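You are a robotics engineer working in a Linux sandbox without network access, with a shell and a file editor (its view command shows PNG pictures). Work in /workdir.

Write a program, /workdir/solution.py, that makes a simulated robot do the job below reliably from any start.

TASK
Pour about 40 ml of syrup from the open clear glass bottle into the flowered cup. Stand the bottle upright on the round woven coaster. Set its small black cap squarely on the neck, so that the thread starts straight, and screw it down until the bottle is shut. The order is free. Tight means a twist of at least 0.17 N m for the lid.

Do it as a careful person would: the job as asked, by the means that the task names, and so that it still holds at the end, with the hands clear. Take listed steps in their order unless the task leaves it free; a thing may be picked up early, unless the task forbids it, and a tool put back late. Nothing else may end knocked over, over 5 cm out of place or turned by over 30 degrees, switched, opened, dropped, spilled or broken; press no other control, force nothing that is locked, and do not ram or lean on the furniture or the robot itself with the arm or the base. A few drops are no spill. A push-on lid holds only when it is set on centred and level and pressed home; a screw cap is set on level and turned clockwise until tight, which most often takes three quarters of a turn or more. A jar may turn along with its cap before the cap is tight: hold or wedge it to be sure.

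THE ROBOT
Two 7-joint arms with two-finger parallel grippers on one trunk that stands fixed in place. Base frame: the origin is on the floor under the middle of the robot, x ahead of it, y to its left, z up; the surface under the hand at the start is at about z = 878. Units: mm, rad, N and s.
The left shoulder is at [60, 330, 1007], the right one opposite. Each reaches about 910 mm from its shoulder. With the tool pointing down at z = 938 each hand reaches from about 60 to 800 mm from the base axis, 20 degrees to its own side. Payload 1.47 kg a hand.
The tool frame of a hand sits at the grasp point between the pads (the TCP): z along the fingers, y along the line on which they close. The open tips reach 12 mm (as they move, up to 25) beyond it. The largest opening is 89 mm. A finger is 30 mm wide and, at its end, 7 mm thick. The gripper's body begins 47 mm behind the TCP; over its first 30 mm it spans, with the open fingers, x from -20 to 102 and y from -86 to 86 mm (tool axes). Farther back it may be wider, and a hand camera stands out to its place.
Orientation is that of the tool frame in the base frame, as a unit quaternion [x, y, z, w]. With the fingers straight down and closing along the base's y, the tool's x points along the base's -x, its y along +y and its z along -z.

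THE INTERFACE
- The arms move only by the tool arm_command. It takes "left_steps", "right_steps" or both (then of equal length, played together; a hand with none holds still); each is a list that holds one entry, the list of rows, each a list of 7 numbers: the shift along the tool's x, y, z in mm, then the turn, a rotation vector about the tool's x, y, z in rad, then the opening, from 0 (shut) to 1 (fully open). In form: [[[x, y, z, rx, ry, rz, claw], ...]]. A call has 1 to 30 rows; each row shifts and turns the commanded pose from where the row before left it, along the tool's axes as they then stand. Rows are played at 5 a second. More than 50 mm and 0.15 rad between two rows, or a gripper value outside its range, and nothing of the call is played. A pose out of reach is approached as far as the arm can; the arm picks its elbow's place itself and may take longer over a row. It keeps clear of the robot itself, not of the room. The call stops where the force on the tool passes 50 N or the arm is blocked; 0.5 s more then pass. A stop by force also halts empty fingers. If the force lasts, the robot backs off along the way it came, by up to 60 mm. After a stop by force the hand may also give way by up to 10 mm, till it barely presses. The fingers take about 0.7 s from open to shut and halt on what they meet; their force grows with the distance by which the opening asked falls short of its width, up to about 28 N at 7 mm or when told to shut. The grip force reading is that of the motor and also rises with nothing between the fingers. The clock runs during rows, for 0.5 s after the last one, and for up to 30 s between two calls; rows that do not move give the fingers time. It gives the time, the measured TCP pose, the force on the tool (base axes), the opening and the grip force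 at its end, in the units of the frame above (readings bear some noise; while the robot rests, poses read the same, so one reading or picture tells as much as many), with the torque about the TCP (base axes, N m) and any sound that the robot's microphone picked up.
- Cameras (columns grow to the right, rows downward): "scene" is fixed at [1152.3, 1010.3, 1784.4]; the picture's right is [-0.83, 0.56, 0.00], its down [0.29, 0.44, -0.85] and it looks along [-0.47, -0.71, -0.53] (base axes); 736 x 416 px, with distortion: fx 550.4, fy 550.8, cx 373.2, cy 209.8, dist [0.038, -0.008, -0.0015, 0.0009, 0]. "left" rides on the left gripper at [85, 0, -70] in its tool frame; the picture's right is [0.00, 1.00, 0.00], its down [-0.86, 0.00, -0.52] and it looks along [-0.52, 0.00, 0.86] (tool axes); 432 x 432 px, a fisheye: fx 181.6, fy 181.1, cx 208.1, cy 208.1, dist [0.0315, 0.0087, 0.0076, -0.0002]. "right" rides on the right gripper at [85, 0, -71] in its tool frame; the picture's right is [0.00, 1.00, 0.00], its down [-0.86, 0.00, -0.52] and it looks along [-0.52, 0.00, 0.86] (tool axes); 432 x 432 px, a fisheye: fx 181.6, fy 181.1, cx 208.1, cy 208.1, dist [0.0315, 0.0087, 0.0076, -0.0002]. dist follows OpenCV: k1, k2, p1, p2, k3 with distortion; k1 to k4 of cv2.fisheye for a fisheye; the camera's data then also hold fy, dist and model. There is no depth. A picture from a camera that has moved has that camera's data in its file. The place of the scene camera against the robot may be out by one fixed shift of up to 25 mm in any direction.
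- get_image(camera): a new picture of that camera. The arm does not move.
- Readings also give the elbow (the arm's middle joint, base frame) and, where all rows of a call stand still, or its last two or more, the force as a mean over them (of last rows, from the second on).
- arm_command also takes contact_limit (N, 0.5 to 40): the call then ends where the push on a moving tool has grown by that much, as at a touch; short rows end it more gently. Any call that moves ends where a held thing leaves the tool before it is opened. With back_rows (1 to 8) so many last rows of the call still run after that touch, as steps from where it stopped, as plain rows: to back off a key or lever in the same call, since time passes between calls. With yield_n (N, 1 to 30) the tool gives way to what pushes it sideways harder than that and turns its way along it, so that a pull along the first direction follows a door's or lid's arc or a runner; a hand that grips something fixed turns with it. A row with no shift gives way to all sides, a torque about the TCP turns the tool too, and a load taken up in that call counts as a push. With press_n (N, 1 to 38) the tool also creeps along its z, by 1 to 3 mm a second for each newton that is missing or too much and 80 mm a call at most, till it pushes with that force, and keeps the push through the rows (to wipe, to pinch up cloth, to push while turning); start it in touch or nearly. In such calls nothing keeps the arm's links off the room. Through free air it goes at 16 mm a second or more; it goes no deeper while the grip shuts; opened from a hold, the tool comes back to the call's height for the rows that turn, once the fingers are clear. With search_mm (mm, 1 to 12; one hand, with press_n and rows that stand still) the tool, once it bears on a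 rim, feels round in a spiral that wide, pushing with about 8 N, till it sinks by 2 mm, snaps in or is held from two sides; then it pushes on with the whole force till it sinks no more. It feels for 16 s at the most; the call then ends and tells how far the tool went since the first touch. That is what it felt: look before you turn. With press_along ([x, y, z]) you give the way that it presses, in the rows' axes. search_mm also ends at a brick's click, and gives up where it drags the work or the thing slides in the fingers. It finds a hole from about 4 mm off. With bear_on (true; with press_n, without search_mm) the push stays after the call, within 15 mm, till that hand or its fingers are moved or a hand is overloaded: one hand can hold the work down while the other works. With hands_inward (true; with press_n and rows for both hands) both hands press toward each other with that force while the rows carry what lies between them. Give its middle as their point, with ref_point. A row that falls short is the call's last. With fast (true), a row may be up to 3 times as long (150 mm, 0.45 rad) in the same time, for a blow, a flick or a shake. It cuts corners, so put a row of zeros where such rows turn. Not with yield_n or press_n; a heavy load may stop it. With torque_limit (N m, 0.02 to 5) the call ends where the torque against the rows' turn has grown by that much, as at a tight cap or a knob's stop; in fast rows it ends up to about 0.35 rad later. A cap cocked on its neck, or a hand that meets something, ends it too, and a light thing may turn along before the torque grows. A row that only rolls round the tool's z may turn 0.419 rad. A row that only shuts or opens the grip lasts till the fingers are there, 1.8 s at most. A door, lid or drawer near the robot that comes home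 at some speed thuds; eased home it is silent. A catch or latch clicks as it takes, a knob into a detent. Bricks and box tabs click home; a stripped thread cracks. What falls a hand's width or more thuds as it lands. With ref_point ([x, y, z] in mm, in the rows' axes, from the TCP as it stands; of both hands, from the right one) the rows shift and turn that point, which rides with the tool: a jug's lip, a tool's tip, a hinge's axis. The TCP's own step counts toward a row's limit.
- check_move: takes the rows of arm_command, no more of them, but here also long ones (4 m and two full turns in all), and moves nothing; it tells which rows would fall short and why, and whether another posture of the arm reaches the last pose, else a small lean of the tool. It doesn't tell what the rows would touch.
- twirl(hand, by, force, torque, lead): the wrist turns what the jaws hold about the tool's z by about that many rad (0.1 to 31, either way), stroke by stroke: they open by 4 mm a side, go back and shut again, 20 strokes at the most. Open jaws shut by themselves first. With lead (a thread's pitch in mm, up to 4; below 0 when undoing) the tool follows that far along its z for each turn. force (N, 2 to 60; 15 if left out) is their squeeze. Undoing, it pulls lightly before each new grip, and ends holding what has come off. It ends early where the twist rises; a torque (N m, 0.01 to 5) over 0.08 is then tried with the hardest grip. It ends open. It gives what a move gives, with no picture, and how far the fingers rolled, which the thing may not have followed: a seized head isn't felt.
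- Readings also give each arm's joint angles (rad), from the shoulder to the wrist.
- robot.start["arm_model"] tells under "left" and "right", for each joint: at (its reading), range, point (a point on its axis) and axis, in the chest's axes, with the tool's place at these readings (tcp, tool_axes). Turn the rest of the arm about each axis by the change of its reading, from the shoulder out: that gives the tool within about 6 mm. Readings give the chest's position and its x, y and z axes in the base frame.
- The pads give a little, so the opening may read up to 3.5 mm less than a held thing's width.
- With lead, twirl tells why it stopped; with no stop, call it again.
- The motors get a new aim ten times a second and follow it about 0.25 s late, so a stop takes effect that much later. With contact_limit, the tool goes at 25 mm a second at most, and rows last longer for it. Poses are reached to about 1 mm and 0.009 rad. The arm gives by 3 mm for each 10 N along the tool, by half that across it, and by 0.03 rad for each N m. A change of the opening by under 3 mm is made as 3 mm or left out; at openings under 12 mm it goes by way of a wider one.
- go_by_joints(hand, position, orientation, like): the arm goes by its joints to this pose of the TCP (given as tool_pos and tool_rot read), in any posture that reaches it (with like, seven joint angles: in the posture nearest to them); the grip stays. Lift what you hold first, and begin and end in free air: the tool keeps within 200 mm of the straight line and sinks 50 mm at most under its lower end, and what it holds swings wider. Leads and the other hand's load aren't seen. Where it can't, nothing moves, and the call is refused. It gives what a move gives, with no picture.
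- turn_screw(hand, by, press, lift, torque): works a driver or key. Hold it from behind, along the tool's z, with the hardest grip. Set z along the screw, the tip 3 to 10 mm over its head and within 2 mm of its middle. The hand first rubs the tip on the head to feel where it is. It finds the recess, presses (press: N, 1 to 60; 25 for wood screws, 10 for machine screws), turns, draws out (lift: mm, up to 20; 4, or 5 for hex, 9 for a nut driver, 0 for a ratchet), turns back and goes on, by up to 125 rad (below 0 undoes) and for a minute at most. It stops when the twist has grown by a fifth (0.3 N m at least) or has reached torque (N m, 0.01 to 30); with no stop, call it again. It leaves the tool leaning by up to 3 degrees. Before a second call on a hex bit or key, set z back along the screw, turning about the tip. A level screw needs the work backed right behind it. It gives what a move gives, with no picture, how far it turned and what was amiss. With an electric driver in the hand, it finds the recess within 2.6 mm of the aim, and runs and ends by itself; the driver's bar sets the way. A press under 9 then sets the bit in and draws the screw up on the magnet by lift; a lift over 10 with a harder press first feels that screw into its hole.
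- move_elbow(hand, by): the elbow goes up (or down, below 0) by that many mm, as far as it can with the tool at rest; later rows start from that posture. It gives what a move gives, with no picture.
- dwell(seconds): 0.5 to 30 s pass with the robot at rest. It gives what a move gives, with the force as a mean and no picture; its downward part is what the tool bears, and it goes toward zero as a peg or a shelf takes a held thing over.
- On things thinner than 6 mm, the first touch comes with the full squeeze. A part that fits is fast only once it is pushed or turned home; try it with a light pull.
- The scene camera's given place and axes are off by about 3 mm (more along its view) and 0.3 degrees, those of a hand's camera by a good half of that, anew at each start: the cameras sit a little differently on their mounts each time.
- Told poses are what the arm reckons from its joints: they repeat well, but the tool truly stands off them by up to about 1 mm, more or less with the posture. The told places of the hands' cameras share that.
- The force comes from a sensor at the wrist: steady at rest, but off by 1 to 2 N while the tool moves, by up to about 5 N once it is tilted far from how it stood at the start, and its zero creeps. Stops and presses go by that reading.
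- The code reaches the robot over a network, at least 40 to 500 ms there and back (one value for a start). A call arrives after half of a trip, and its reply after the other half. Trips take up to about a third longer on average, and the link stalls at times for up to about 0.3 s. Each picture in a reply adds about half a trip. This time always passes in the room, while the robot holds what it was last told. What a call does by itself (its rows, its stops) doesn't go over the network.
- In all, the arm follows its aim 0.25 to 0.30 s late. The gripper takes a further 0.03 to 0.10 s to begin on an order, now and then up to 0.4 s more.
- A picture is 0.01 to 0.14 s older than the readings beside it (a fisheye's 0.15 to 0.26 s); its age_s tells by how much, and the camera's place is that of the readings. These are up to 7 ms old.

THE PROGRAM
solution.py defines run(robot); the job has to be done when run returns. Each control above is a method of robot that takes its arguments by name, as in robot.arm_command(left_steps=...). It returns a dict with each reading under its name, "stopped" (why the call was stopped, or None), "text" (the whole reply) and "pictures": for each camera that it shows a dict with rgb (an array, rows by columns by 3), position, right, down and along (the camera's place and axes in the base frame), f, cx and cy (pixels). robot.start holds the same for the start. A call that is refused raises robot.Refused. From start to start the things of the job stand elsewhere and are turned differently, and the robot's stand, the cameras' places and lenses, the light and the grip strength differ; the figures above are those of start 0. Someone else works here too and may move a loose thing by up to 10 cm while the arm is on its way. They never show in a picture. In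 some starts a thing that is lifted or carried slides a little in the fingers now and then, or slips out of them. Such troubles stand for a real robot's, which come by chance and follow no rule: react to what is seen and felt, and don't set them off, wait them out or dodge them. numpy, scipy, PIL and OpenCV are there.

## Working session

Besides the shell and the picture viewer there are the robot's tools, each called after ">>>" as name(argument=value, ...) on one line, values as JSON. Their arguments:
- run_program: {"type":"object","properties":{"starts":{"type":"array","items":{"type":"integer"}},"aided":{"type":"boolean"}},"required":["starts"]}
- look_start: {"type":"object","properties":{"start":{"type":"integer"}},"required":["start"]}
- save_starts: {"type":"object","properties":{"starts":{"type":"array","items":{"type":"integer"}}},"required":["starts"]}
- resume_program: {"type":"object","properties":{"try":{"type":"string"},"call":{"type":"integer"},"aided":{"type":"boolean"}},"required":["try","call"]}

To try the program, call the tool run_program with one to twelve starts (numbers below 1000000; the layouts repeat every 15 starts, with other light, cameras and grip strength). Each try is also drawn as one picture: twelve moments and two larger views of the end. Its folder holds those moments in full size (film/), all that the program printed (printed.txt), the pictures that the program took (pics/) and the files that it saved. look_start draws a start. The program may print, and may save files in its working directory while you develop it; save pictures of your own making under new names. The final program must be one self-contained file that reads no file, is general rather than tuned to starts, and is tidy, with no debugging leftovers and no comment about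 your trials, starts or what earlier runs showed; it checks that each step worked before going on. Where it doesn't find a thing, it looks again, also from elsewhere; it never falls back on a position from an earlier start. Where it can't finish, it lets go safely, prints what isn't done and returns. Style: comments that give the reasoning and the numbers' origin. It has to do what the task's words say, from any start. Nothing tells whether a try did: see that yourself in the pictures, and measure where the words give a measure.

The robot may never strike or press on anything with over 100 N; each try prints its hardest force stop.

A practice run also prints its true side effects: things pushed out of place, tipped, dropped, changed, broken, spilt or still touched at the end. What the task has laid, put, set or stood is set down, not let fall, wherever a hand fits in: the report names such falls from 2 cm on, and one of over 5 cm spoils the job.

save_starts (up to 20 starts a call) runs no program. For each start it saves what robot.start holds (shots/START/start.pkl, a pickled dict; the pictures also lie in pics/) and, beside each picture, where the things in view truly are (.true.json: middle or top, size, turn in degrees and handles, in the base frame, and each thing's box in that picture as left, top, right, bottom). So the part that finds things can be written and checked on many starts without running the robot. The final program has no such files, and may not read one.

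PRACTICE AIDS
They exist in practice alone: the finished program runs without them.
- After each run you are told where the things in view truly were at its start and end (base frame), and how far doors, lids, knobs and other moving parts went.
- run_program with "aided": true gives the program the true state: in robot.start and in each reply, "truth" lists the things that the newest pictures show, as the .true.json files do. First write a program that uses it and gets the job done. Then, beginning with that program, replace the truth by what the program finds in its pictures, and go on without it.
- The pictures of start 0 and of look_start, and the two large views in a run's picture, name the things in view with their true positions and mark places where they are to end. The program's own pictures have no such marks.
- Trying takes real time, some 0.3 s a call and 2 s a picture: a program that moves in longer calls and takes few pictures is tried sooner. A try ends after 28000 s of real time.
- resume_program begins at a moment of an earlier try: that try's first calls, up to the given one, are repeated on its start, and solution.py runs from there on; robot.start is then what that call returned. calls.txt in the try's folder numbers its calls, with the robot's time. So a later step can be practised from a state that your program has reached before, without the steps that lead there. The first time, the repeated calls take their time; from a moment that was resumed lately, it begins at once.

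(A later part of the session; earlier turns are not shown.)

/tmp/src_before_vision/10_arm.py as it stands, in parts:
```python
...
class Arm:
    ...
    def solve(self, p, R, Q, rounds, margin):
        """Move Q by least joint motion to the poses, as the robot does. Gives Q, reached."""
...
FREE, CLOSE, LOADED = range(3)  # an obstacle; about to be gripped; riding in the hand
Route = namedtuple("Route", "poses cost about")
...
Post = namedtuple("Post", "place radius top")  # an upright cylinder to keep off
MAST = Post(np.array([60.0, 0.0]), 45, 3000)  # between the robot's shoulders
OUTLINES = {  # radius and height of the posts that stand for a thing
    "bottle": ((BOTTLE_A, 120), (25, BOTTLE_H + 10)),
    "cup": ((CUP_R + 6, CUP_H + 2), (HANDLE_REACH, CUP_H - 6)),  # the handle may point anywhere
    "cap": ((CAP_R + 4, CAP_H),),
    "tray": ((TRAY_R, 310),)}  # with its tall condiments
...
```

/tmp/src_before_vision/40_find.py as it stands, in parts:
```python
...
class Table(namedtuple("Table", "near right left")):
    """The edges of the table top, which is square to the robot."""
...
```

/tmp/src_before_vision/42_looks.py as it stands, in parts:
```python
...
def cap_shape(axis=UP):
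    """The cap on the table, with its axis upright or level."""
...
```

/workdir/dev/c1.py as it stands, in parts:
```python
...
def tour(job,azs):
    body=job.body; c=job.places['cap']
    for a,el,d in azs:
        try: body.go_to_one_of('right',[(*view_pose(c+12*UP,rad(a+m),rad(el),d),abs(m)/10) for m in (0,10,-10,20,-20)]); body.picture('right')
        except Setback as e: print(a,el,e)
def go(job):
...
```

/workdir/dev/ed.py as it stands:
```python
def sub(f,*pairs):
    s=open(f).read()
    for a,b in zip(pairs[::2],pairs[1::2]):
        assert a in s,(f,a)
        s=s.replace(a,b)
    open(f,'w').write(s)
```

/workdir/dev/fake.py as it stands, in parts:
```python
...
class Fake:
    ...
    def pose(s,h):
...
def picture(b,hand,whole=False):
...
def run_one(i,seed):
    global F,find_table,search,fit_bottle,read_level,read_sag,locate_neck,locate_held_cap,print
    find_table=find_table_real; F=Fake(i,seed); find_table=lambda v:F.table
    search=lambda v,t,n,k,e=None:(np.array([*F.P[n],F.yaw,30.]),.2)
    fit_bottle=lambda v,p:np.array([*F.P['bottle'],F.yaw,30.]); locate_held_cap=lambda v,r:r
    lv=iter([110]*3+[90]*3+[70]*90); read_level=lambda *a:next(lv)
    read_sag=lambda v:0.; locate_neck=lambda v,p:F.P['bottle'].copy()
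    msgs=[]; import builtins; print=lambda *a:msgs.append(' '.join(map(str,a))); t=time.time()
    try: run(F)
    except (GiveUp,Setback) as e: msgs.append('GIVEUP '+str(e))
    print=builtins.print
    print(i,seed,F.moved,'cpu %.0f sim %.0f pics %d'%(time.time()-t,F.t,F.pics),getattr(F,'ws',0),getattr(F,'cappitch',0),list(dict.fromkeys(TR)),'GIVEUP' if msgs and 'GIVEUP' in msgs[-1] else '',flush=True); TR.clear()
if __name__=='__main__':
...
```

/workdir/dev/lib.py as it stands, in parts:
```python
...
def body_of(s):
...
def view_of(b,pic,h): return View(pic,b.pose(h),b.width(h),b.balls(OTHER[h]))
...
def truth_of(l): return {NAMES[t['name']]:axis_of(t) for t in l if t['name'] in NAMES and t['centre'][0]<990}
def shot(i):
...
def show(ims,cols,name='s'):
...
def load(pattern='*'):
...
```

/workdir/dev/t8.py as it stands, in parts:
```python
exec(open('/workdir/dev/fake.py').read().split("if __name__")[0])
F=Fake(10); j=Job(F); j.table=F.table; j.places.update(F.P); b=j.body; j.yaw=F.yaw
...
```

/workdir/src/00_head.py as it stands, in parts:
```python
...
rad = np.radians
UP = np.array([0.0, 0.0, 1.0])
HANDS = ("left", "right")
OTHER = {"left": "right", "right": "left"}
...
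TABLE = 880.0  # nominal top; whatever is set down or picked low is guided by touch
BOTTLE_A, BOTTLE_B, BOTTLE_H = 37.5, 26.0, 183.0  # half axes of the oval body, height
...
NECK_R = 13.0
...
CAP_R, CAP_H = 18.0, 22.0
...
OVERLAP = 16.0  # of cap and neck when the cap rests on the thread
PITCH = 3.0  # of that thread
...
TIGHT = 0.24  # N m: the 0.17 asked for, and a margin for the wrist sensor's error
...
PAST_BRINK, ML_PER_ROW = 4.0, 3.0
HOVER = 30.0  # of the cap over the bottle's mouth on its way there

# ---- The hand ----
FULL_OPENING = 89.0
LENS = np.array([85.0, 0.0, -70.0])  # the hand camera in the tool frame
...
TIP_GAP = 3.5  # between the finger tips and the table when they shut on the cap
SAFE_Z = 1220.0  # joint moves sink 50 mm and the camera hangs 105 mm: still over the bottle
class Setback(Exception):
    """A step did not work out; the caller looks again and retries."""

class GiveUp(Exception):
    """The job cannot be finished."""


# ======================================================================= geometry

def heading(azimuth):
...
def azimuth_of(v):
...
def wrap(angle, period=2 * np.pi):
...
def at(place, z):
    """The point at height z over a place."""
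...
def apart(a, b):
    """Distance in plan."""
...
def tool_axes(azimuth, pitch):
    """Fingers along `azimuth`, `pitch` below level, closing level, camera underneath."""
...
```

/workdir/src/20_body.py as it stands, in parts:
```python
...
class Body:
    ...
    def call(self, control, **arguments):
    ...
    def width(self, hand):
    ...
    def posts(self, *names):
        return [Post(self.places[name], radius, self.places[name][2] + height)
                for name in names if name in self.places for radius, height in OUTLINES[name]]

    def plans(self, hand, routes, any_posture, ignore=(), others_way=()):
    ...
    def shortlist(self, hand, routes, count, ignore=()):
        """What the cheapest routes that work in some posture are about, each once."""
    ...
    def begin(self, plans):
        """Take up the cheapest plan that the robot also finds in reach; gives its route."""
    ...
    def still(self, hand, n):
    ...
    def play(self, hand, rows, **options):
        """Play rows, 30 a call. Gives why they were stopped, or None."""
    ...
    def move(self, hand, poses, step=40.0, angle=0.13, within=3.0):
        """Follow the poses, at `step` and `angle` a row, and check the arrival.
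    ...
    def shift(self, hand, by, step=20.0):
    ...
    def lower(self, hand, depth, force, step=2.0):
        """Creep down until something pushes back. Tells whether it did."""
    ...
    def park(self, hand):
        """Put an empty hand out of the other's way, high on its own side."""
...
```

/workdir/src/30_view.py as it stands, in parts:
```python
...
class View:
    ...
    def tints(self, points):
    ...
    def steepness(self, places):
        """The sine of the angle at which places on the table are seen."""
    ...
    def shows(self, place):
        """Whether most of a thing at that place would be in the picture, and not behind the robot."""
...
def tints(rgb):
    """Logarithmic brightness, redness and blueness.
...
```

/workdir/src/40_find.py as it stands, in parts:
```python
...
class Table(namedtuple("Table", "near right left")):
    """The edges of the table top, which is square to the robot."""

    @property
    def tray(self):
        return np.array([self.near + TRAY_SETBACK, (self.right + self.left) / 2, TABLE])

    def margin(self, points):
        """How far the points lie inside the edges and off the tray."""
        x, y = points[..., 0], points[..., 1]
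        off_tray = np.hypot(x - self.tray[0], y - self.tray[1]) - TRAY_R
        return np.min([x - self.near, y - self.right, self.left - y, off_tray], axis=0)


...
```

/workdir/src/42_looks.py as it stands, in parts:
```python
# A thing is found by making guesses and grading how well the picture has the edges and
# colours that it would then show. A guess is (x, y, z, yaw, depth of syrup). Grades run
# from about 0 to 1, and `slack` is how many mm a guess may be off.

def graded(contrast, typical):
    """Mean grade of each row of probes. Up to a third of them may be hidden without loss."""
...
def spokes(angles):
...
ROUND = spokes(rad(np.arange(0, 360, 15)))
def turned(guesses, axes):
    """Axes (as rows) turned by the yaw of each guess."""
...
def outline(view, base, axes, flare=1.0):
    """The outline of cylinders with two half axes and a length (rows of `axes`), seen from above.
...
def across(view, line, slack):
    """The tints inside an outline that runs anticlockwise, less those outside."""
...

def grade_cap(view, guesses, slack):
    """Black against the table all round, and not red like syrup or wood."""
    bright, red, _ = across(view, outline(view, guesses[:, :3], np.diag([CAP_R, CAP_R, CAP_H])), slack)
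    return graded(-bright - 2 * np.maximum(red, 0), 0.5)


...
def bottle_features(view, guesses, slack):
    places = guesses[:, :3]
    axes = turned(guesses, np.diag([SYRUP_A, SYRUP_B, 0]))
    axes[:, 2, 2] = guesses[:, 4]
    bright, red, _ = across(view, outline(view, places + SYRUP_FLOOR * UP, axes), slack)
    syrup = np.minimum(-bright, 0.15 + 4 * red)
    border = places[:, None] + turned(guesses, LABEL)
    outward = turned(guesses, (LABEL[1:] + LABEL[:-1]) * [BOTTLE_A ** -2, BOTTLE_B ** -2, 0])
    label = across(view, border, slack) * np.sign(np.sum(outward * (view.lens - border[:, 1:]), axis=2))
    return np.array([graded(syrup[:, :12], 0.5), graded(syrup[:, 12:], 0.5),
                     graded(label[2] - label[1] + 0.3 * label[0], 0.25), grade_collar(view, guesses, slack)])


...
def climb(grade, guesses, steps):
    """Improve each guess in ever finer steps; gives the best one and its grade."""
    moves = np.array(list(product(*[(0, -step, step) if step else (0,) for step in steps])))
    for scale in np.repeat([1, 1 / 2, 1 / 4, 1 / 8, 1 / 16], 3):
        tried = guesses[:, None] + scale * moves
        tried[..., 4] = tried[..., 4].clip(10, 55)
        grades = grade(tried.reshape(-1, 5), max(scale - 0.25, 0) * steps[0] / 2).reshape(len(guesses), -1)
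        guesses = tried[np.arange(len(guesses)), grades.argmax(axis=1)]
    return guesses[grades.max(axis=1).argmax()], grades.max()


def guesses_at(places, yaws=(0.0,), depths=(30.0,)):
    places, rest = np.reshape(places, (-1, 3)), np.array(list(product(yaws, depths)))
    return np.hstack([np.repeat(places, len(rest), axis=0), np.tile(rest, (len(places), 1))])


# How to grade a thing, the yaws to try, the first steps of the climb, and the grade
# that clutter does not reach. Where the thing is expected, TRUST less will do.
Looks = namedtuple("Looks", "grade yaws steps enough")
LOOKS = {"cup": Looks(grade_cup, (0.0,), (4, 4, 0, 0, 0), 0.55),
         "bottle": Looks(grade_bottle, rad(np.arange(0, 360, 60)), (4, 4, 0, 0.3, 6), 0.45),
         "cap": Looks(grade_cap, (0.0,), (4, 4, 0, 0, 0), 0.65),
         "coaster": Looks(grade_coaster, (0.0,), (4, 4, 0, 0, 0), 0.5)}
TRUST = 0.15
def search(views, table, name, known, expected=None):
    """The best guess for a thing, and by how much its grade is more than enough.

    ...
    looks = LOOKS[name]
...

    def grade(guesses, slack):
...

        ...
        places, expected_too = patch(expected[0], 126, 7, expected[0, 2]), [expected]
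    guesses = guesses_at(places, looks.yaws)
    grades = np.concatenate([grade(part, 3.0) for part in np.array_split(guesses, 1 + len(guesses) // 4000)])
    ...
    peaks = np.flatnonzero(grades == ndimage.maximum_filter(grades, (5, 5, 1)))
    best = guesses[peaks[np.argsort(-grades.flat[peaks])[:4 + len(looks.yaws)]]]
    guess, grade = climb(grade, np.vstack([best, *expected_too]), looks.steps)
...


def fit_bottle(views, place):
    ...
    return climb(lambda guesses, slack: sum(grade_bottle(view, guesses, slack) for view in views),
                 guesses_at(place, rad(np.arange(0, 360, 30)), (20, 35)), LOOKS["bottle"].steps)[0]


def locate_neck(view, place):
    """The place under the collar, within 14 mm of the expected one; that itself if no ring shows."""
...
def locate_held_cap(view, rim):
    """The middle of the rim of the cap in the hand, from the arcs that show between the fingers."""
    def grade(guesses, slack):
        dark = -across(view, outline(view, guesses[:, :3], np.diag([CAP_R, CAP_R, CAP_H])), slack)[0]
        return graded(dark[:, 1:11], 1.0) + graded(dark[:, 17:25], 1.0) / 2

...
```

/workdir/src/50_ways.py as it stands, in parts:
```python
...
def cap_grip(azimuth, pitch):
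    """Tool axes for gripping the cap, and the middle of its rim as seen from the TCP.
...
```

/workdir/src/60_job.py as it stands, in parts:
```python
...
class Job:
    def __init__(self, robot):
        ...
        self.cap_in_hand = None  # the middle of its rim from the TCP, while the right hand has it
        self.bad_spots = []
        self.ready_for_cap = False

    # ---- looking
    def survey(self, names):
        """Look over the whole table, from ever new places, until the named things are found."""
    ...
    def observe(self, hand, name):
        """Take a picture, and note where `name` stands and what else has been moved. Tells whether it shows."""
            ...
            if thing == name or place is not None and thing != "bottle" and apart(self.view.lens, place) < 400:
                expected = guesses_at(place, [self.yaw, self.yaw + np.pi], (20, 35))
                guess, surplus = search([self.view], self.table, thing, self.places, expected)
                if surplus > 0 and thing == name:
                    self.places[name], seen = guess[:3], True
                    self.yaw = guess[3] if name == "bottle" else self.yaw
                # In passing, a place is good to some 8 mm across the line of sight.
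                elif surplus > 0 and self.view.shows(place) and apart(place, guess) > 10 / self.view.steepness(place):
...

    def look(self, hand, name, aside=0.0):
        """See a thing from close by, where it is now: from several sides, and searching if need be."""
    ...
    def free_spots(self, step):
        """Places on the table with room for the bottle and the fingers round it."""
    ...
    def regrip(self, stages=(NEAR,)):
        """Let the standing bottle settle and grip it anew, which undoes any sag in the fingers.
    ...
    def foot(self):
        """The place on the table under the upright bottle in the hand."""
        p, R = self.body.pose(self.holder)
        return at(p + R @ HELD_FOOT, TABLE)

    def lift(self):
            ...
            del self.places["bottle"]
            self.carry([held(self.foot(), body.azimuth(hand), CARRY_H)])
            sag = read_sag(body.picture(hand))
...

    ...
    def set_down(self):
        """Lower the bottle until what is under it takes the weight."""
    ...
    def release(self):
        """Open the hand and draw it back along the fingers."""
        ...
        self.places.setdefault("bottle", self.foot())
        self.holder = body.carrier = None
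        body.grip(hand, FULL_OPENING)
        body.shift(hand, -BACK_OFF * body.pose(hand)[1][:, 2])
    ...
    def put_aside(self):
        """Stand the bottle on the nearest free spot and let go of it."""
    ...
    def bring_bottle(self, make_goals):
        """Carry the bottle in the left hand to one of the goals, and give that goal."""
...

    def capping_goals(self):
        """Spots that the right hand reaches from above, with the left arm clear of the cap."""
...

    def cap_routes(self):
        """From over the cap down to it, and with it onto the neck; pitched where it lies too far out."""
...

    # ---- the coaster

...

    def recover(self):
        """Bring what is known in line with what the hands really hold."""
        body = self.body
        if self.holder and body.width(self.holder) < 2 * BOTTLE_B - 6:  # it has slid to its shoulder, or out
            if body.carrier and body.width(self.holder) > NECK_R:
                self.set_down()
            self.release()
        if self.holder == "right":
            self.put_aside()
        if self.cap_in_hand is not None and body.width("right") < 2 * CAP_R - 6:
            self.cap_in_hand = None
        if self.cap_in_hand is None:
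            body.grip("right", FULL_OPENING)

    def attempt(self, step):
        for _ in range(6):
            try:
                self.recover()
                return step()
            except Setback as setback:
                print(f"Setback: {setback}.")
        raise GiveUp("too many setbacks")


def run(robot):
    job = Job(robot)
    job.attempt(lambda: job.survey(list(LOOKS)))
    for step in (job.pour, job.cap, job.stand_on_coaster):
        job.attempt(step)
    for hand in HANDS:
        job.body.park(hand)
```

View /workdir/pics/s.png

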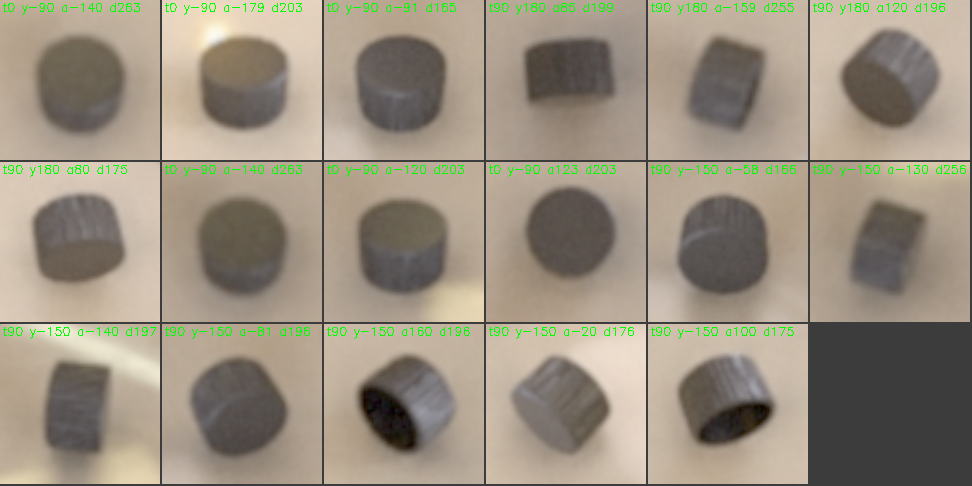

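```bash
cd /workdir && cp -r src /tmp/src_before_cap && python3 - <<'E'
exec(open('dev/ed.py').read())
sub('src/42_looks.py',
'''# colours that it would then show. A guess is (x, y, z, yaw, depth of syrup). Grades run
# from about 0 to 1, and `slack` is how many mm a guess may be off.''',
'''# colours that it would then show. A guess is (x, y, z, yaw, state), where the state is
# the depth of the bottle's syrup, or 1 for a cap on its side. Grades run from about 0
# to 1, and `slack` is how many mm a guess may be off.''',
'''def grade_cap(view, guesses, slack):
    """Black against the table all round, and not red like syrup or wood."""
    bright, red, _ = across(view, outline(view, guesses[:, :3], np.diag([CAP_R, CAP_R, CAP_H])), slack)
    return graded(-bright - 2 * np.maximum(red, 0), 0.5)
''','''def cap_shape(guesses):
    """Base and axes of caps that stand, or lie with their visible end toward the yaw."""
    lying = guesses[:, 4:]
    axes = np.where(lying[..., None], turned(guesses, np.roll(np.diag([CAP_R, CAP_R, CAP_H]), 1, axis=1)),
                    np.diag([CAP_R, CAP_R, CAP_H]))
    return guesses[:, :3] + lying * (CAP_R * UP - axes[:, 2] / 2), axes


def grade_cap(view, guesses, slack):
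    """Black against the table all round, and not red like syrup or wood. It is presumed to stand."""
    bright, red, _ = across(view, outline(view, *cap_shape(guesses)), slack)
    return graded(-bright - 2 * np.maximum(red, 0), 0.5) - 0.03 * guesses[:, 4]


def cap_opening(view, guess):
    """Where the cap's open end points. Its hollow is much darker than its wall, its top is not."""
    (base,), (axes,) = cap_shape(guess[None])
    toward = azimuth_of(np.linalg.solve(axes.T, view.lens - base))
    end, wall = (np.median(view.tints(base + points @ axes)[0])
                 for points in (0.6 * ROUND + UP, spokes(toward + np.linspace(-0.8, 0.8, 9)) + UP / 2))
    return axes[2] / CAP_H * (1 if end < wall - 0.3 else -1)
''',
'''    axes[:, 2, 2] = guesses[:, 4]
''','''    axes[:, 2, 2] = guesses[:, 4].clip(10, 55)
''',
'''        tried[..., 4] = tried[..., 4].clip(10, 55)
''','',
'''def guesses_at(places, yaws=(0.0,), depths=(30.0,)):
    places, rest = np.reshape(places, (-1, 3)), np.array(list(product(yaws, depths)))
    return np.hstack([np.repeat(places, len(rest), axis=0), np.tile(rest, (len(places), 1))])
''','''def guesses_at(places, ways=((0, 0),)):
    """A guess for each place and each of the ways (yaw, state)."""
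    places, ways = np.reshape(places, (-1, 3)), list(ways)
    return np.hstack([np.repeat(places, len(ways), axis=0), np.tile(ways, (len(places), 1))])
''',
'''# How to grade a thing, the yaws to try,''','''# How to grade a thing, the ways to try,''',
'''"grade yaws steps enough")''','''"grade ways steps enough")''',
'''Looks(grade_cup, (0.0,),''','''Looks(grade_cup, [(0, 0)],''',
'''Looks(grade_bottle, rad(np.arange(0, 360, 60)),''','''Looks(grade_bottle, [(rad(yaw), 30) for yaw in range(0, 360, 60)],''',
'''Looks(grade_cap, (0.0,), (4, 4, 0, 0, 0), 0.65)''','''Looks(grade_cap, [(0, 0)] + [(rad(yaw), 1) for yaw in range(0, 360, 45)], (4, 4, 0, 0.3, 0), 0.65)''',
'''Looks(grade_coaster, (0.0,),''','''Looks(grade_coaster, [(0, 0)],''',
'guesses_at(places, looks.yaws)','guesses_at(places, looks.ways)','len(looks.yaws)','len(looks.ways)',
'guesses_at(place, rad(np.arange(0, 360, 30)), (20, 35)), LOOKS','guesses_at(place, product(rad(np.arange(0, 360, 30)), (20, 35))), LOOKS',
'''-across(view, outline(view, guesses[:, :3], np.diag([CAP_R, CAP_R, CAP_H])), slack)[0]''','''-across(view, outline(view, *cap_shape(guesses)), slack)[0]''')
sub('src/60_job.py','''                expected = guesses_at(place, [self.yaw, self.yaw + np.pi], (20, 35))
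''','''                ways = product((self.yaw, self.yaw + np.pi), (20, 35)) if thing == "bottle" else [(0, 0)]
                expected = guesses_at(place, ways)
''')
E
cat > dev/c3.py <<'E'
exec(open('/workdir/dev/lib.py').read())
def meas(v,table,t):
    P=at(t['centre'],TABLE); g,s=search([v],table,'cap',{},guesses_at(P+[3,-2,0]))
    (base,),(axes,)=cap_shape(g[None]); toward=azimuth_of(np.linalg.solve(axes.T,v.lens-base))
    end,wall=(np.median(v.tints(base+p@axes)[0]) for p in (0.6*ROUND+UP,spokes(toward+np.linspace(-.8,.8,9))+UP/2))
    f=lambda gg,sl:grade_cap(v,gg,sl)
    st=climb(f,guesses_at(P),(4,4,0,0,0))[1]; ly=climb(f,guesses_at(P,LOOKS['cap'].ways[1:]),(4,4,0,.3,0))[1]
    return f"tilt {t['tilt']} yaw {t['yaw']:.0f} | d {np.linalg.norm(v.lens-P):.0f} el {np.degrees(np.arcsin(v.steepness(P))):.0f} err {(g[:2]-P[:2]).round(1)} yaw {np.degrees(wrap(g[3])):.0f} lying {g[4]:.0f} stand {st:.2f} lie {ly:.2f} end-wall {end-wall:.2f} wall {wall:.2f}"
for a in sys.argv[1:]:
  if a.startswith('runs'):
    s,log=pickle.load(open(f'{a}/log.pkl','rb')); s.setdefault('arm_model',shot(0)[0]['arm_model']); b=body_of(s); T={}
    for n,tag,kw,r in log:
        if 'left_tool_pos' in r: b.now=r
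        T={**T,**truth_of(r.get('truth',[]))}
        if n=='get_image' and 'cap' in T and T['cap']['centre'][2]<900:
            v=view_of(b,r['pictures'][kw['camera']],kw['camera'])
            if apart(v.lens,T['cap']['centre'])<300 and v.shows(at(T['cap']['centre'],TABLE)): print(a[5:],meas(v,Table(320,-320,320),T['cap']))
  else:
    for name,table,L in load(a):
        for s,h,v,T,t,tag in L:
            if ('pick_cap' in s and 'observe' in s or s.startswith('cap>look')) and T['cap']['centre'][2]<900: print(name,meas(v,table,T['cap']))
E
python3 dev/c3.py runs/026_start37 runs/027_start37 '02[015]*'
```

```text
026_start37 tilt 0 yaw -90 | d 272 el 63 err [-1.5 -1.5] yaw 0 lying 0 stand 0.78 lie 0.65 end-wall 0.08 wall 3.82
026_start37 tilt 0 yaw -90 | d 210 el 42 err [-0.5 -0.8] yaw 0 lying 0 stand 0.76 lie 0.56 end-wall 0.34 wall 3.78
026_start37 tilt 0 yaw -90 | d 173 el 46 err [-1.2 -1. ] yaw 0 lying 0 stand 0.76 lie 0.51 end-wall 0.01 wall 3.72
026_start37 tilt 90 yaw 180 | d 217 el 80 err [-1.5 -1.8] yaw 90 lying 1 stand 0.47 lie 0.66 end-wall 0.58 wall 3.49
026_start37 tilt 90 yaw 180 | d 271 el 63 err [-1.5 -0.8] yaw -88 lying 1 stand 0.47 lie 0.77 end-wall 0.15 wall 3.83
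026_start37 tilt 90 yaw 180 | d 209 el 47 err [ 0.5 -0.5] yaw 89 lying 1 stand 0.70 lie 0.75 end-wall -0.53 wall 4.18
026_start37 tilt 90 yaw 180 | d 191 el 62 err [ 0.5 -0.8] yaw 93 lying 1 stand 0.68 lie 0.74 end-wall -0.19 wall 4.05
027_start37 tilt 0 yaw -90 | d 272 el 63 err [-1.5 -1.5] yaw 0 lying 0 stand 0.77 lie 0.64 end-wall 0.06 wall 3.69
027_start37 tilt 0 yaw -90 | d 211 el 42 err [-1.2 -1.2] yaw 0 lying 0 stand 0.79 lie 0.58 end-wall 0.14 wall 3.70
027_start37 tilt 0 yaw -90 | d 214 el 82 err [ 0.5 -4. ] yaw 0 lying 0 stand 0.77 lie 0.40 end-wall -0.43 wall 4.08
027_start37 tilt 90 yaw -150 | d 178 el 45 err [-4.8  4.5] yaw 0 lying 0 stand 0.81 lie 0.71 end-wall 0.14 wall 3.63
027_start37 tilt 90 yaw -150 | d 272 el 63 err [-1.8 -2. ] yaw -57 lying 1 stand 0.44 lie 0.65 end-wall 0.41 wall 3.75
027_start37 tilt 90 yaw -150 | d 209 el 42 err [-1.5 -1.2] yaw -57 lying 1 stand 0.53 lie 0.73 end-wall 0.63 wall 3.75
027_start37 tilt 90 yaw -150 | d 209 el 47 err [-1.8 -2.8] yaw -134 lying 1 stand 0.75 lie 0.79 end-wall 0.16 wall 3.65
027_start37 tilt 90 yaw -150 | d 209 el 47 err [-0.5 -0.2] yaw 114 lying 1 stand 0.66 lie 0.72 end-wall -1.54 wall 4.19
027_start37 tilt 90 yaw -150 | d 192 el 62 err [ 0.  -2.5] yaw -62 lying 1 stand 0.49 lie 0.69 end-wall 0.17 wall 4.02
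027_start37 tilt 90 yaw -150 | d 190 el 62 err [ 0.8 -0.8] yaw 120 lying 1 stand 0.63 lie 0.71 end-wall -0.98 wall 3.90
020_start15 tilt 0 yaw -90 | d 269 el 63 err [-1.8 -0.5] yaw 0 lying 0 stand 0.88 lie 0.70 end-wall 0.12 wall 3.71
020_start15 tilt 0 yaw -90 | d 269 el 63 err [-1.8 -1. ] yaw 0 lying 0 stand 0.88 lie 0.72 end-wall 0.16 wall 3.53
020_start15 tilt 0 yaw -90 | d 347 el 63 err [-1.5 -1.5] yaw 0 lying 0 stand 0.88 lie 0.77 end-wall 0.29 wall 3.58
020_start15 tilt 0 yaw -90 | d 192 el 64 err [-1. -1.] yaw 0 lying 0 stand 0.90 lie 0.64 end-wall -0.10 wall 3.74
020_start17 tilt 0 yaw -90 | d 269 el 63 err [ 1.8 -0.5] yaw 0 lying 0 stand 0.79 lie 0.65 end-wall -0.07 wall 4.01
020_start17 tilt 0 yaw -90 | d 270 el 63 err [ 1.8 -0.5] yaw 0 lying 0 stand 0.78 lie 0.64 end-wall -0.06 wall 3.90
020_start17 tilt 0 yaw -90 | d 193 el 64 err [1.2 2.2] yaw 0 lying 0 stand 0.70 lie 0.54 end-wall -0.16 wall 4.07
020_start20 tilt 0 yaw -90 | d 269 el 63 err [ 2.8 -0.5] yaw 0 lying 0 stand 0.88 lie 0.68 end-wall -0.06 wall 3.81
020_start20 tilt 0 yaw -90 | d 269 el 63 err [ 2.2 -0.8] yaw 0 lying 0 stand 0.87 lie 0.68 end-wall -0.01 wall 3.73
020_start20 tilt 0 yaw -90 | d 183 el 55 err [0.2 1.8] yaw 0 lying 0 stand 0.86 lie 0.54 end-wall -0.02 wall 3.91
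021_start21 tilt 0 yaw -90 | d 269 el 63 err [ 0.2 -2.2] yaw 0 lying 0 stand 0.87 lie 0.72 end-wall 0.13 wall 3.83
021_start21 tilt 0 yaw -90 | d 269 el 63 err [ 0.8 -2.2] yaw 0 lying 0 stand 0.88 lie 0.72 end-wall 0.09 wall 3.81
021_start21 tilt 0 yaw -90 | d 191 el 64 err [ 1.8 -2. ] yaw 0 lying 0 stand 0.87 lie 0.54 end-wall -0.02 wall 3.98
021_start22 tilt 0 yaw -90 | d 270 el 63 err [-0.8 -1.2] yaw 0 lying 0 stand 0.90 lie 0.73 end-wall -0.01 wall 3.87
021_start22 tilt 0 yaw -90 | d 269 el 63 err [ 0.2 -1.8] yaw 0 lying 0 stand 0.89 lie 0.70 end-wall -0.04 wall 3.92
021_start22 tilt 0 yaw -90 | d 183 el 55 err [ 1.2 -1. ] yaw 0 lying 0 stand 0.92 lie 0.64 end-wall 0.37 wall 3.89
021_start23 tilt 0 yaw -90 | d 269 el 63 err [-2.2  0. ] yaw 0 lying 0 stand 0.81 lie 0.66 end-wall 0.14 wall 3.55
021_start23 tilt 0 yaw -90 | d 270 el 63 err [-1.2 -1. ] yaw 0 lying 0 stand 0.82 lie 0.66 end-wall 0.12 wall 3.58
021_start23 tilt 0 yaw -90 | d 191 el 63 err [2.  1.5] yaw 0 lying 0 stand 0.78 lie 0.58 end-wall -0.00 wall 3.60
021_start24 tilt 0 yaw -90 | d 270 el 63 err [-1.5  2. ] yaw 0 lying 0 stand 0.86 lie 0.68 end-wall 0.09 wall 3.81
021_start24 tilt 0 yaw -90 | d 269 el 63 err [-1.5  1.8] yaw 0 lying 0 stand 0.85 lie 0.68 end-wall 0.14 wall 3.81
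021_start24 tilt 0 yaw -90 | d 182 el 55 err [-1.2  0. ] yaw 0 lying 0 stand 0.84 lie 0.55 end-wall 0.15 wall 4.08
021_start25 tilt 0 yaw -90 | d 268 el 63 err [-0.5 -2.2] yaw 0 lying 0 stand 0.88 lie 0.69 end-wall 0.05 wall 3.96
021_start25 tilt 0 yaw -90 | d 270 el 63 err [ 0.  -2.8] yaw 0 lying 0 stand 0.89 lie 0.70 end-wall 0.02 wall 3.87
021_start25 tilt 0 yaw -90 | d 184 el 55 err [ 1.5 -2.2] yaw 0 lying 0 stand 0.79 lie 0.53 end-wall 0.35 wall 3.84
021_start26 tilt 0 yaw -90 | d 269 el 63 err [-2.8 -0.5] yaw 0 lying 0 stand 0.87 lie 0.72 end-wall -0.14 wall 4.01
021_start26 tilt 0 yaw -90 | d 268 el 63 err [-2.8 -0.2] yaw 0 lying 0 stand 0.86 lie 0.70 end-wall -0.09 wall 3.79
021_start26 tilt 0 yaw -90 | d 191 el 64 err [ 0.8 -2.2] yaw 0 lying 0 stand 0.84 lie 0.53 end-wall -0.20 wall 4.06
021_start27 tilt 0 yaw -90 | d 267 el 51 err [-1.  -1.2] yaw 0 lying 0 stand 0.78 lie 0.69 end-wall 0.40 wall 3.69
021_start27 tilt 0 yaw -90 | d 268 el 63 err [ 0.2 -1.2] yaw 0 lying 0 stand 0.73 lie 0.61 end-wall 0.16 wall 3.53
021_start27 tilt 0 yaw -90 | d 191 el 64 err [1.2 0.8] yaw 0 lying 0 stand 0.72 lie 0.56 end-wall 0.23 wall 3.80
021_start28 tilt 0 yaw -90 | d 269 el 63 err [-2.  -0.5] yaw 0 lying 0 stand 0.80 lie 0.65 end-wall 0.13 wall 3.68
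021_start28 tilt 0 yaw -90 | d 269 el 63 err [-2.  -0.2] yaw 0 lying 0 stand 0.82 lie 0.67 end-wall 0.13 wall 3.70
021_start28 tilt 0 yaw -90 | d 192 el 64 err [-1.2 -1.5] yaw 0 lying 0 stand 0.83 lie 0.58 end-wall 0.25 wall 3.83
021_start29 tilt 0 yaw -90 | d 269 el 63 err [-3.5 -1. ] yaw 0 lying 0 stand 0.88 lie 0.70 end-wall 0.09 wall 3.61
021_start29 tilt 0 yaw -90 | d 270 el 63 err [-3.5 -1. ] yaw 0 lying 0 stand 0.88 lie 0.70 end-wall 0.16 wall 3.50
021_start29 tilt 0 yaw -90 | d 182 el 56 err [ 0.5 -1.5] yaw 0 lying 0 stand 0.87 lie 0.59 end-wall 0.29 wall 3.75
021_start33 tilt 0 yaw -90 | d 269 el 51 err [-0.5  1.5] yaw 0 lying 0 stand 0.91 lie 0.76 end-wall 0.34 wall 3.82
021_start33 tilt 0 yaw -90 | d 270 el 63 err [-0.8  1.5] yaw 0 lying 0 stand 0.88 lie 0.72 end-wall 0.02 wall 3.79
021_start33 tilt 0 yaw -90 | d 191 el 64 err [-1.5  1.5] yaw 0 lying 0 stand 0.87 lie 0.58 end-wall -0.05 wall 4.01
025_start30 tilt 0 yaw -90 | d 269 el 63 err [-1.2 -0.5] yaw 0 lying 0 stand 0.89 lie 0.72 end-wall 0.07 wall 3.76
025_start30 tilt 0 yaw -90 | d 349 el 62 err [-0.5 -1.8] yaw 0 lying 0 stand 0.87 lie 0.77 end-wall 0.14 wall 3.79
025_start30 tilt 0 yaw -90 | d 191 el 64 err [1.2 0.8] yaw 0 lying 0 stand 0.88 lie 0.62 end-wall -0.16 wall 3.97
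025_start36 tilt 0 yaw -90 | d 273 el 50 err [0.8 1.2] yaw 0 lying 0 stand 0.88 lie 0.75 end-wall 0.38 wall 3.68
025_start36 tilt 0 yaw -90 | d 268 el 63 err [0.5 2. ] yaw 0 lying 0 stand 0.85 lie 0.69 end-wall 0.17 wall 3.93
025_start36 tilt 0 yaw -90 | d 192 el 64 err [-1.2  1.8] yaw 0 lying 0 stand 0.87 lie 0.57 end-wall 0.30 wall 3.97
025_start37 tilt 0 yaw -90 | d 270 el 63 err [-1.5 -1.8] yaw 0 lying 0 stand 0.78 lie 0.65 end-wall 0.08 wall 3.82
025_start37 tilt 0 yaw -90 | d 271 el 62 err [-1.2 -1.5] yaw 0 lying 0 stand 0.78 lie 0.64 end-wall 0.14 wall 3.69
025_start37 tilt 0 yaw -90 | d 190 el 64 err [ 0.5 -2. ] yaw 0 lying 0 stand 0.71 lie 0.56 end-wall -0.13 wall 3.99
025_start38 tilt 0 yaw -90 | d 269 el 63 err [-0.2  0. ] yaw 0 lying 0 stand 0.86 lie 0.68 end-wall -0.04 wall 3.92
025_start38 tilt 0 yaw -90 | d 267 el 51 err [-0.8  0. ] yaw 0 lying 0 stand 0.88 lie 0.72 end-wall 0.28 wall 3.98
025_start38 tilt 0 yaw -90 | d 267 el 51 err [-0.5  0.2] yaw 0 lying 0 stand 0.89 lie 0.72 end-wall 0.35 wall 3.88
025_start38 tilt 0 yaw -90 | d 269 el 52 err [-0.5  0.2] yaw 0 lying 0 stand 0.89 lie 0.72 end-wall 0.27 wall 3.86
025_start38 tilt 0 yaw -90 | d 268 el 51 err [-0.8  0. ] yaw 0 lying 0 stand 0.90 lie 0.73 end-wall 0.33 wall 3.90
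025_start38 tilt 0 yaw -90 | d 268 el 51 err [-0.8  0.2] yaw 0 lying 0 stand 0.89 lie 0.73 end-wall 0.31 wall 3.96
```

```bash
cd /workdir && python3 - <<'E'
exec(open('dev/ed.py').read())
sub('src/42_looks.py','end < wall - 0.3','end < wall - 0.65')
open('src/50_ways.py','a').write('''

def down_to_cap(shoulder, place, azimuth, pitch):
    """From high up to the grip. High up the arm reaches less far, so it draws in there."""
    R, rim = cap_grip(azimuth, pitch)
    p = place - rim
    inward = -heading(azimuth_of(p - shoulder)) * max(apart(p - 230 * R[:, 2], shoulder) - 470, 0)
    return [(at(p + inward * 1.5, SAFE_Z), R, FREE), (p + CAP_HOVER * UP, R, FREE), (p, R, FREE)]


def down_with_cap(place, azimuth, pitch):
    """From just over a spot down to it, and up again without the cap."""
    R, rim = cap_grip(azimuth, pitch)
    return [(place - rim + height * UP, R, FREE) for height in (CAP_CARRY_H, 0, CAP_HOVER)]


def cap_moves(opening):
    """Moves that help a cap whose open end points along `opening` to stand upright.

    Pitching the hand from 60 to 150 degrees, or back, gives the cap a quarter turn and
    keeps camera and wrist off the table. A move is (azimuth and pitch at the pick, pitch
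    at the put, azimuth at the put from where the open end shall then point, cost)."""
    around, low, high = rad(np.arange(0, 360, 30)), rad(60), rad(150)
    if opening[2] < -0.5:
        return [(a, pitch, pitch, flip, 0) for a, pitch, flip in product(around, (low, np.pi / 2), (0, np.pi))]
    if opening[2] > 0.5:
        return [(a, low, high, 0, 0) for a in around] + [(a, high, low, np.pi, 0) for a in around]
    a = azimuth_of(opening)
    return [move for flip in (0, np.pi) for move in [(a, low, high, flip, 0), (a + np.pi, high, low, flip, 0)]
            + [(a + flip, pitch, pitch, flip, 8) for pitch in rad((60, 90, 120))]]  # at worst, just to a better place
''')
sub('src/00_head.py','''HOVER = 30.0  # of the cap over the bottle's mouth on its way there
''','''HOVER = 30.0  # of the cap over the bottle's mouth on its way there
CAP_HOVER = 75.0  # of the hand over its grip on the cap, for the last look
CAP_CARRY_H = 40.0  # leaves the fingers room to turn it over
''')
s=open('src/60_job.py').read()
a=s.index('    def cap_routes(self):'); b=s.index('    # ---- the coaster')
s=s[:a]+'''    def shut_on_cap(self, hand, R, rim):
        """From high above: look once more, go down round the cap and grip it."""
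        body, expected = self.body, self.places["cap"]
        body.grip(hand, 62)
        body.move(hand, [(expected - rim + CAP_HOVER * UP, R)])
        if not self.observe(hand, "cap") or apart(expected, self.places["cap"]) > 15:
            raise Setback("the cap is not where it was")
        p = self.places["cap"] - rim
        body.move(hand, [(p + 40 * UP, R)], 20.0)
        # The tips feel for the table; a touch much sooner is on the cap itself.
        if body.lower(hand, 52, 3.0, 3.0) and body.pose(hand)[0][2] < p[2] + 5:
            body.move(hand, [(at(p, body.pose(hand)[0][2] + TIP_GAP), R)])
            if abs(body.grip(hand, 0) - 2 * CAP_R) < 4:
                del self.places["cap"]
                return
        body.grip(hand, 62)
        body.shift(hand, CAP_HOVER * UP)
        raise Setback("the fingers did not shut well on the cap")

    def let_go_of_cap(self, hand, way, spot):
        """Follow the way to just over the spot, and put the cap down there."""
        body, self.places["cap"] = self.body, spot
        body.move(hand, way, 15.0, 0.1)
        body.lower(hand, CAP_CARRY_H + 15, 3.0, 3.0)
        body.shift(hand, 1.5 * UP)
        body.grip(hand, 62)
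        self.cap_in_hand = None
        body.shift(hand, CAP_HOVER * UP)
        body.grip(hand, FULL_OPENING)

    def cap_spots(self):
        """Free spots, well off the bottle, at the right arm's easiest distance."""
        return [spot for spot in self.free_spots(45) if 390 < apart(spot, self.body.arms["right"].shoulder) < 560
                and apart(spot, self.places["bottle"]) > 130]

    def put_cap_down(self):
        body, routes = self.body, []
        p, R = body.pose("right")
        for spot, swivel in product(self.cap_spots(), rad((0, 45, -45))):
            down = down_with_cap(spot, body.azimuth("right") + swivel, np.arccos(-R[2, 0]))
            way = [(p + 20 * UP, R, CLOSE), (at(down[0][0], p[2] + 20), down[0][1], CLOSE), down[0]]
            routes.append(Route(way + down[1:], abs(swivel) + apart(p, spot) / 200, (way, spot)))
        self.let_go_of_cap("right", *body.begin(body.plans("right", routes, False)).about)

    def inspect_cap(self):
        """Look at the cap from a side where one of its ends shows."""
        hand = "left" if self.places["cap"][1] > 100 else "right"
        self.body.park(OTHER[hand])
        for aside in (0, 60, -60):
            sight = self.look(hand, "cap", aside).lens - self.places["cap"]
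            if abs(self.opening @ sight) > 0.3 * np.linalg.norm(sight):
                return

    def stand_cap_ready(self):
        """Move by move, stand a fallen or far-off cap upright where the right hand works well."""
        body = self.body
        if self.holder:
            self.put_aside()
        self.inspect_cap()
        for _ in range(6):
            for hand in HANDS:
                body.park(hand)
            cap = self.places.pop("cap")
            # Stages: where and how a cap can lie so that one more quarter turn is sure to be in reach.
            routes = [Route(down_to_cap(body.arms["right"].shoulder, spot, azimuth + flip, pick)
                            + down_with_cap(spot, azimuth + flip, put), apart(cap, spot) / 300, (spot, azimuth))
                      for spot, azimuth in product(self.cap_spots(), rad(np.arange(0, 360, 45)))
                      for flip, pick, put in (rad((0, 60, 150)), rad((180, 150, 60)))]
            stages, self.places["cap"], plans = body.shortlist("right", routes, 16), cap, []
            for hand in HANDS:
                routes = []
                for (azimuth, pitch, put, flip, cost), (spot, end) in product(cap_moves(self.opening), stages):
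                    there = down_to_cap(body.arms[hand].shoulder, cap, azimuth, pitch)
                    onward = down_with_cap(cap, azimuth, pitch)[:1] + down_with_cap(spot, end + flip, put)
                    routes.append(Route(there + onward, cost + apart(cap, spot) / 300 + abs(wrap(end + flip - azimuth)),
                                        (hand, cap_grip(azimuth, pitch), onward[:2], spot)))
                plans += body.plans(hand, routes, True, ignore=["cap"])
            hand, grip, way, spot = body.begin(plans).about
            self.shut_on_cap(hand, *grip)
            self.let_go_of_cap(hand, way, spot)
            self.inspect_cap()
            if self.cap_is_ready:
                return
        raise Setback("the cap will not stand")

    def cap_routes(self):
        """From over the cap down to it, and with it onto the neck; pitched where it lies too far out."""
        cap, mouth = self.places["cap"], self.places["bottle"] + BOTTLE_H * UP
        routes = []
        for pitch, azimuth, swivel in product(rad((90, 75, 60)), rad(np.arange(0, 360, 30)), rad((0, 45, -45))):
            there = (high, R, _), _, (p, _, _) = down_to_cap(self.body.arms["right"].shoulder, cap, azimuth, pitch)
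            R2, rim2 = cap_grip(azimuth + swivel, pitch)
            over = mouth - rim2 + HOVER * UP
            onward = [(p + 60 * UP, R, FREE), (at((p + 2 * high) / 3, over[2]), R, FREE), (over, R2, CLOSE)]
            routes.append(Route(there + onward + [(over - (HOVER + OVERLAP) * UP, R2, CLOSE)],
                                6 * (np.pi / 2 - pitch) + abs(swivel), (*cap_grip(azimuth, pitch), onward)))
        return routes

    def pick_cap(self):
        """Take the cap from above and bring it over the neck."""
        body = self.body
        self.look("right", "cap")
        plans = self.cap_is_ready and body.plans("right", self.cap_routes(), True, ignore=["cap"])
        if not plans:
            self.bad_spots.append(self.places["bottle"])
            self.stand_cap_ready()
            raise Setback("the cap had to be put in reach first")
        R, rim, onward = body.begin(plans).about
        self.shut_on_cap("right", R, rim)
        self.cap_in_hand = R.T @ rim
        body.move("right", onward[:1], 20.0)
        # The fingers have centred the cap, so where it now shows sideways is the camera's error.
        view = body.picture("right", whole=True)
        p, R = view.tool_pose
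        self.check_cap_held()
        self.cap_in_hand[1] = np.clip((locate_held_cap(view, p + R @ self.cap_in_hand) - p) @ R[:, 1], -5, 5)
        body.move("right", onward[1:], 25.0, 0.1)

    def check_cap_held(self):
        if abs(self.body.width("right") - 2 * CAP_R) > 6:
            raise Setback("the cap has slipped out")

    def seat_cap(self):
        """Set the cap over the neck and let go. Tells whether it went on.

        The camera sees the collar where it saw the cap, so its own error cancels. The
        cap may have slid in the fingers, so its height is felt: first off centre, where
        it must meet the lip."""
        body = self.body
        mouth = locate_neck(body.picture("right", whole=True), self.places["bottle"]) + BOTTLE_H * UP
        self.check_cap_held()
        R = body.pose("right")[1]
        over = mouth - R @ self.cap_in_hand
        body.move("right", [(over + 20 * UP + 9 * R[:, 1], R)], 10.0)
        touched = body.lower("right", 32, 3.0)
        lip = body.pose("right")[0][2]

        def sunk():
            self.check_cap_held()
            return lip - body.pose("right")[0][2] > OVERLAP / 2

        if touched:
            body.move("right", [(at(over + 9 * R[:, 1], lip + 5), R), (at(over, lip + 5), R)], 4.0, within=1.0)
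            body.lower("right", OVERLAP + 13, 7.0)
            if not sunk():  # there is hardly more than 1 mm of play: feel for the way in
                body.play("right", body.still("right", 8), press_n=7, search_mm=5, press_along=(R.T @ -UP).tolist())
        if not sunk():
            body.move("right", [(at(body.pose("right")[0], max(lip, over[2]) + HOVER), R)], 10.0)
            return False
        self.mouth = at(body.pose("right")[0] + R @ self.cap_in_hand, mouth[2])
        self.cap_in_hand = None
        body.grip("right", 56)
        return True

    def screw_cap(self):
        """Turn the cap tight, while the left hand keeps the bottle from turning along."""
        body = self.body
        R = tool_axes(body.azimuth("right"), np.pi / 2)
        body.move("right", [(self.mouth + 8 * UP, R)], 10.0, within=1.2)  # the pads then cover the cap but not the collar
        rolled, tight = 0.0, False
        while rolled < 15 and not tight:
            reply = body.call("twirl", hand="right", by=6.0, force=15, torque=TIGHT, lead=PITCH)
            rolled, tight = rolled + max(reply["fingers rolled"], 0.5), "torque" in (reply["stopped"] or "")
        if tight and rolled < 2.5:  # well short of the three quarters of a turn that a straight thread takes
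            body.call("twirl", hand="right", by=-rolled - 1, force=30, lead=-PITCH)
            body.lower("right", 15, 3.0)
            body.grip("right", 56)
            raise Setback("the cap was cocked")
        body.grip("right", 70)
        body.shift("right", 50 * UP)
        body.grip("right", FULL_OPENING)
        if not tight:
            raise Setback("the cap does not get tight")
        print(f"The cap is tight after {np.degrees(rolled):.0f} degrees.")

    def cap(self):
        if self.mouth is None and self.cap_in_hand is None:
            self.look("right", "cap")
            # A cap that has fallen right beside the bottle is dealt with once that is away.
            if not self.cap_is_ready and apart(self.places["cap"], self.places.get("bottle", self.foot)) > 130:
                self.stand_cap_ready()
            if not self.bottle_is_ready:
                self.bring_bottle(self.capping_goals)
                self.set_down()
                self.regrip()
                self.bottle_is_ready = True
            self.pick_cap()
        if self.mouth is None and not (self.seat_cap() or self.seat_cap()):
            self.put_cap_down()
            raise Setback("the cap did not go over the neck")
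        self.screw_cap()

'''+s[b:]
a=s.index('    def recover(self):')
s=s[:a]+'''    def recover(self):
        """Bring what is known in line with what the hands really hold."""
        body = self.body
        if self.holder and body.width(self.holder) < 2 * BOTTLE_B - 6:  # it has slid to its shoulder, or out
            if body.carrier and body.width(self.holder) > NECK_R:
                self.set_down()
            self.release()
        if self.holder == "right":
            self.put_aside()
        if self.cap_in_hand is not None and abs(body.width("right") - 2 * CAP_R) > 6:
            self.places["cap"], self.cap_in_hand = at(body.pose("right")[0], TABLE), None
            self.bottle_is_ready = False
        for hand in HANDS:
            if body.claw[hand] < 1 and hand != self.holder and (hand == "left" or self.cap_in_hand is None):
                body.grip(hand, FULL_OPENING)

    def attempt(self, step):
        """Do a step, anew after each setback. Tells whether it got done."""
        self.bad_spots = []
        for _ in range(8):
            try:
                self.recover()
                step()
                return True
            except (Setback, self.body.robot.Refused) as setback:
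                print(f"Setback: {setback}.")
        return False

    def clear_hands(self):
        """Put down whatever is still held, and take the hands away."""
        if self.cap_in_hand is not None:
            self.put_cap_down()
        if self.holder:
            self.put_aside()
        for hand in HANDS:
            self.body.park(hand)


def run(robot):
    job = Job(robot)
    steps = [("find the things", lambda: job.survey(list(LOOKS))), ("pour the syrup", job.pour),
             ("screw the cap on", job.cap), ("stand the bottle on the coaster", job.stand_on_coaster)]
    while steps and job.attempt(steps[0][1]):
        del steps[0]
    left = [name for name, _ in steps] + ([] if job.attempt(job.clear_hands) else ["clear the hands"])
    print("Not done: " + ", ".join(left) + "." if left else "Done.")
'''
open('src/60_job.py','w').write(s)
sub('src/60_job.py','''        self.bad_spots = []
        self.ready_for_cap = False
''','''        self.opening = -UP  # where the open end of the cap on the table points
        self.mouth = None  # the middle of the bottle's mouth, once the cap is on it
        self.bottle_is_ready = False  # it stands in the left hand where it can be capped
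        self.bad_spots = []  # where the bottle stood when the present step failed
''',
'''                    self.yaw = guess[3] if name == "bottle" else self.yaw
''','''                    if name == "bottle":
                        self.yaw = guess[3]
                    elif name == "cap":
                        self.opening = cap_opening(self.view, guess)
''',
'''        self.holder = body.carrier = None
''','''        self.holder, body.carrier, self.bottle_is_ready = None, None, False
''',
'''    def capping_goals(self):''','''    @property
    def cap_is_ready(self):
        return self.opening[2] < -0.5

    def capping_goals(self):''',
'self.places.get("bottle", self.foot)','self.foot()',
'''        """The place on the table under the upright bottle in the hand."""
''','''        """The place on the table under the upright bottle."""
        if not self.holder:
            return self.places["bottle"]
''')
sub('src/00_head.py','''class GiveUp(Exception):
    """The job cannot be finished."""


''','')
sub('src/20_body.py','''        return [Post(self.places[name], radius, self.places[name][2] + height)
                for name in names if name in self.places for radius, height in OUTLINES[name]]
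''','''        posts = [Post(self.places[name], radius, self.places[name][2] + height)
                 for name in names if name in self.places for radius, height in OUTLINES[name]]
        if "bottle" in names:
            return posts
        # Outlines are generous, but the bottle must be able to leave the place where it is.
        foot = self.pose(self.carrier)[0] if self.carrier else self.places.get("bottle", MAST.place)
        return [post._replace(radius=min(post.radius, apart(post.place, foot) - 54)) for post in posts]
''')
sub('dev/fake.py','except (GiveUp,Setback) as e','except Setback as e',"'GIVEUP' if msgs and 'GIVEUP' in msgs[-1] else ''","msgs[-1]",
'locate_neck,locate_held_cap,print','locate_neck,locate_held_cap,cap_opening,print','locate_held_cap=lambda v,r:r','locate_held_cap=lambda v,r:r; cap_opening=lambda v,g:F.opening')
E
grep -n "places\[\"bottle\"\]\|places.pop\|del self.places" src/60_job.py | head -50
```

```text
27:            self.places.pop(name, None)
88:        hand = "left" if self.places["bottle"][1] > 0 else "right"
91:        first = self.places["bottle"]
93:        guess = fit_bottle(views if apart(first, self.places["bottle"]) < 15 else views[1:], self.places["bottle"])
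94:        self.places["bottle"], self.yaw = guess[:3], guess[3]
110:        body, expected = self.body, self.places["bottle"]
112:        if not self.observe(hand, "bottle") or apart(expected, self.places["bottle"]) > 20:
117:        self.body.move(hand, [side_grip(self.places["bottle"], azimuth)], 20.0)
136:        body.move(hand, [before(self.places["bottle"], azimuth, *NEAR)], 30.0)
139:            levels.append(read_level(self.view, self.places["bottle"], self.yaw))
146:            return self.places["bottle"]
155:            del self.places["bottle"]
175:        self.places["bottle"], body.carrier = self.foot(), None
213:        body, foot, plans = self.body, self.places["bottle"], []
242:                      for route in self.taking_routes(self.places["bottle"], self.yaw + rad(end + askew), goals,
300:            self.bad_spots.append(self.places["bottle"])
382:                del self.places["cap"]
402:                and apart(spot, self.places["bottle"]) > 130]
431:            cap = self.places.pop("cap")
456:        cap, mouth = self.places["cap"], self.places["bottle"] + BOTTLE_H * UP
473:            self.bad_spots.append(self.places["bottle"])
498:        mouth = locate_neck(body.picture("right", whole=True), self.places["bottle"]) + BOTTLE_H * UP
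575:        self.places["bottle"] = self.places["bottle"] + COASTER_H * UP
578:        if not self.observe("left", "bottle") or apart(self.places["bottle"], self.places["coaster"]) > 15:
```

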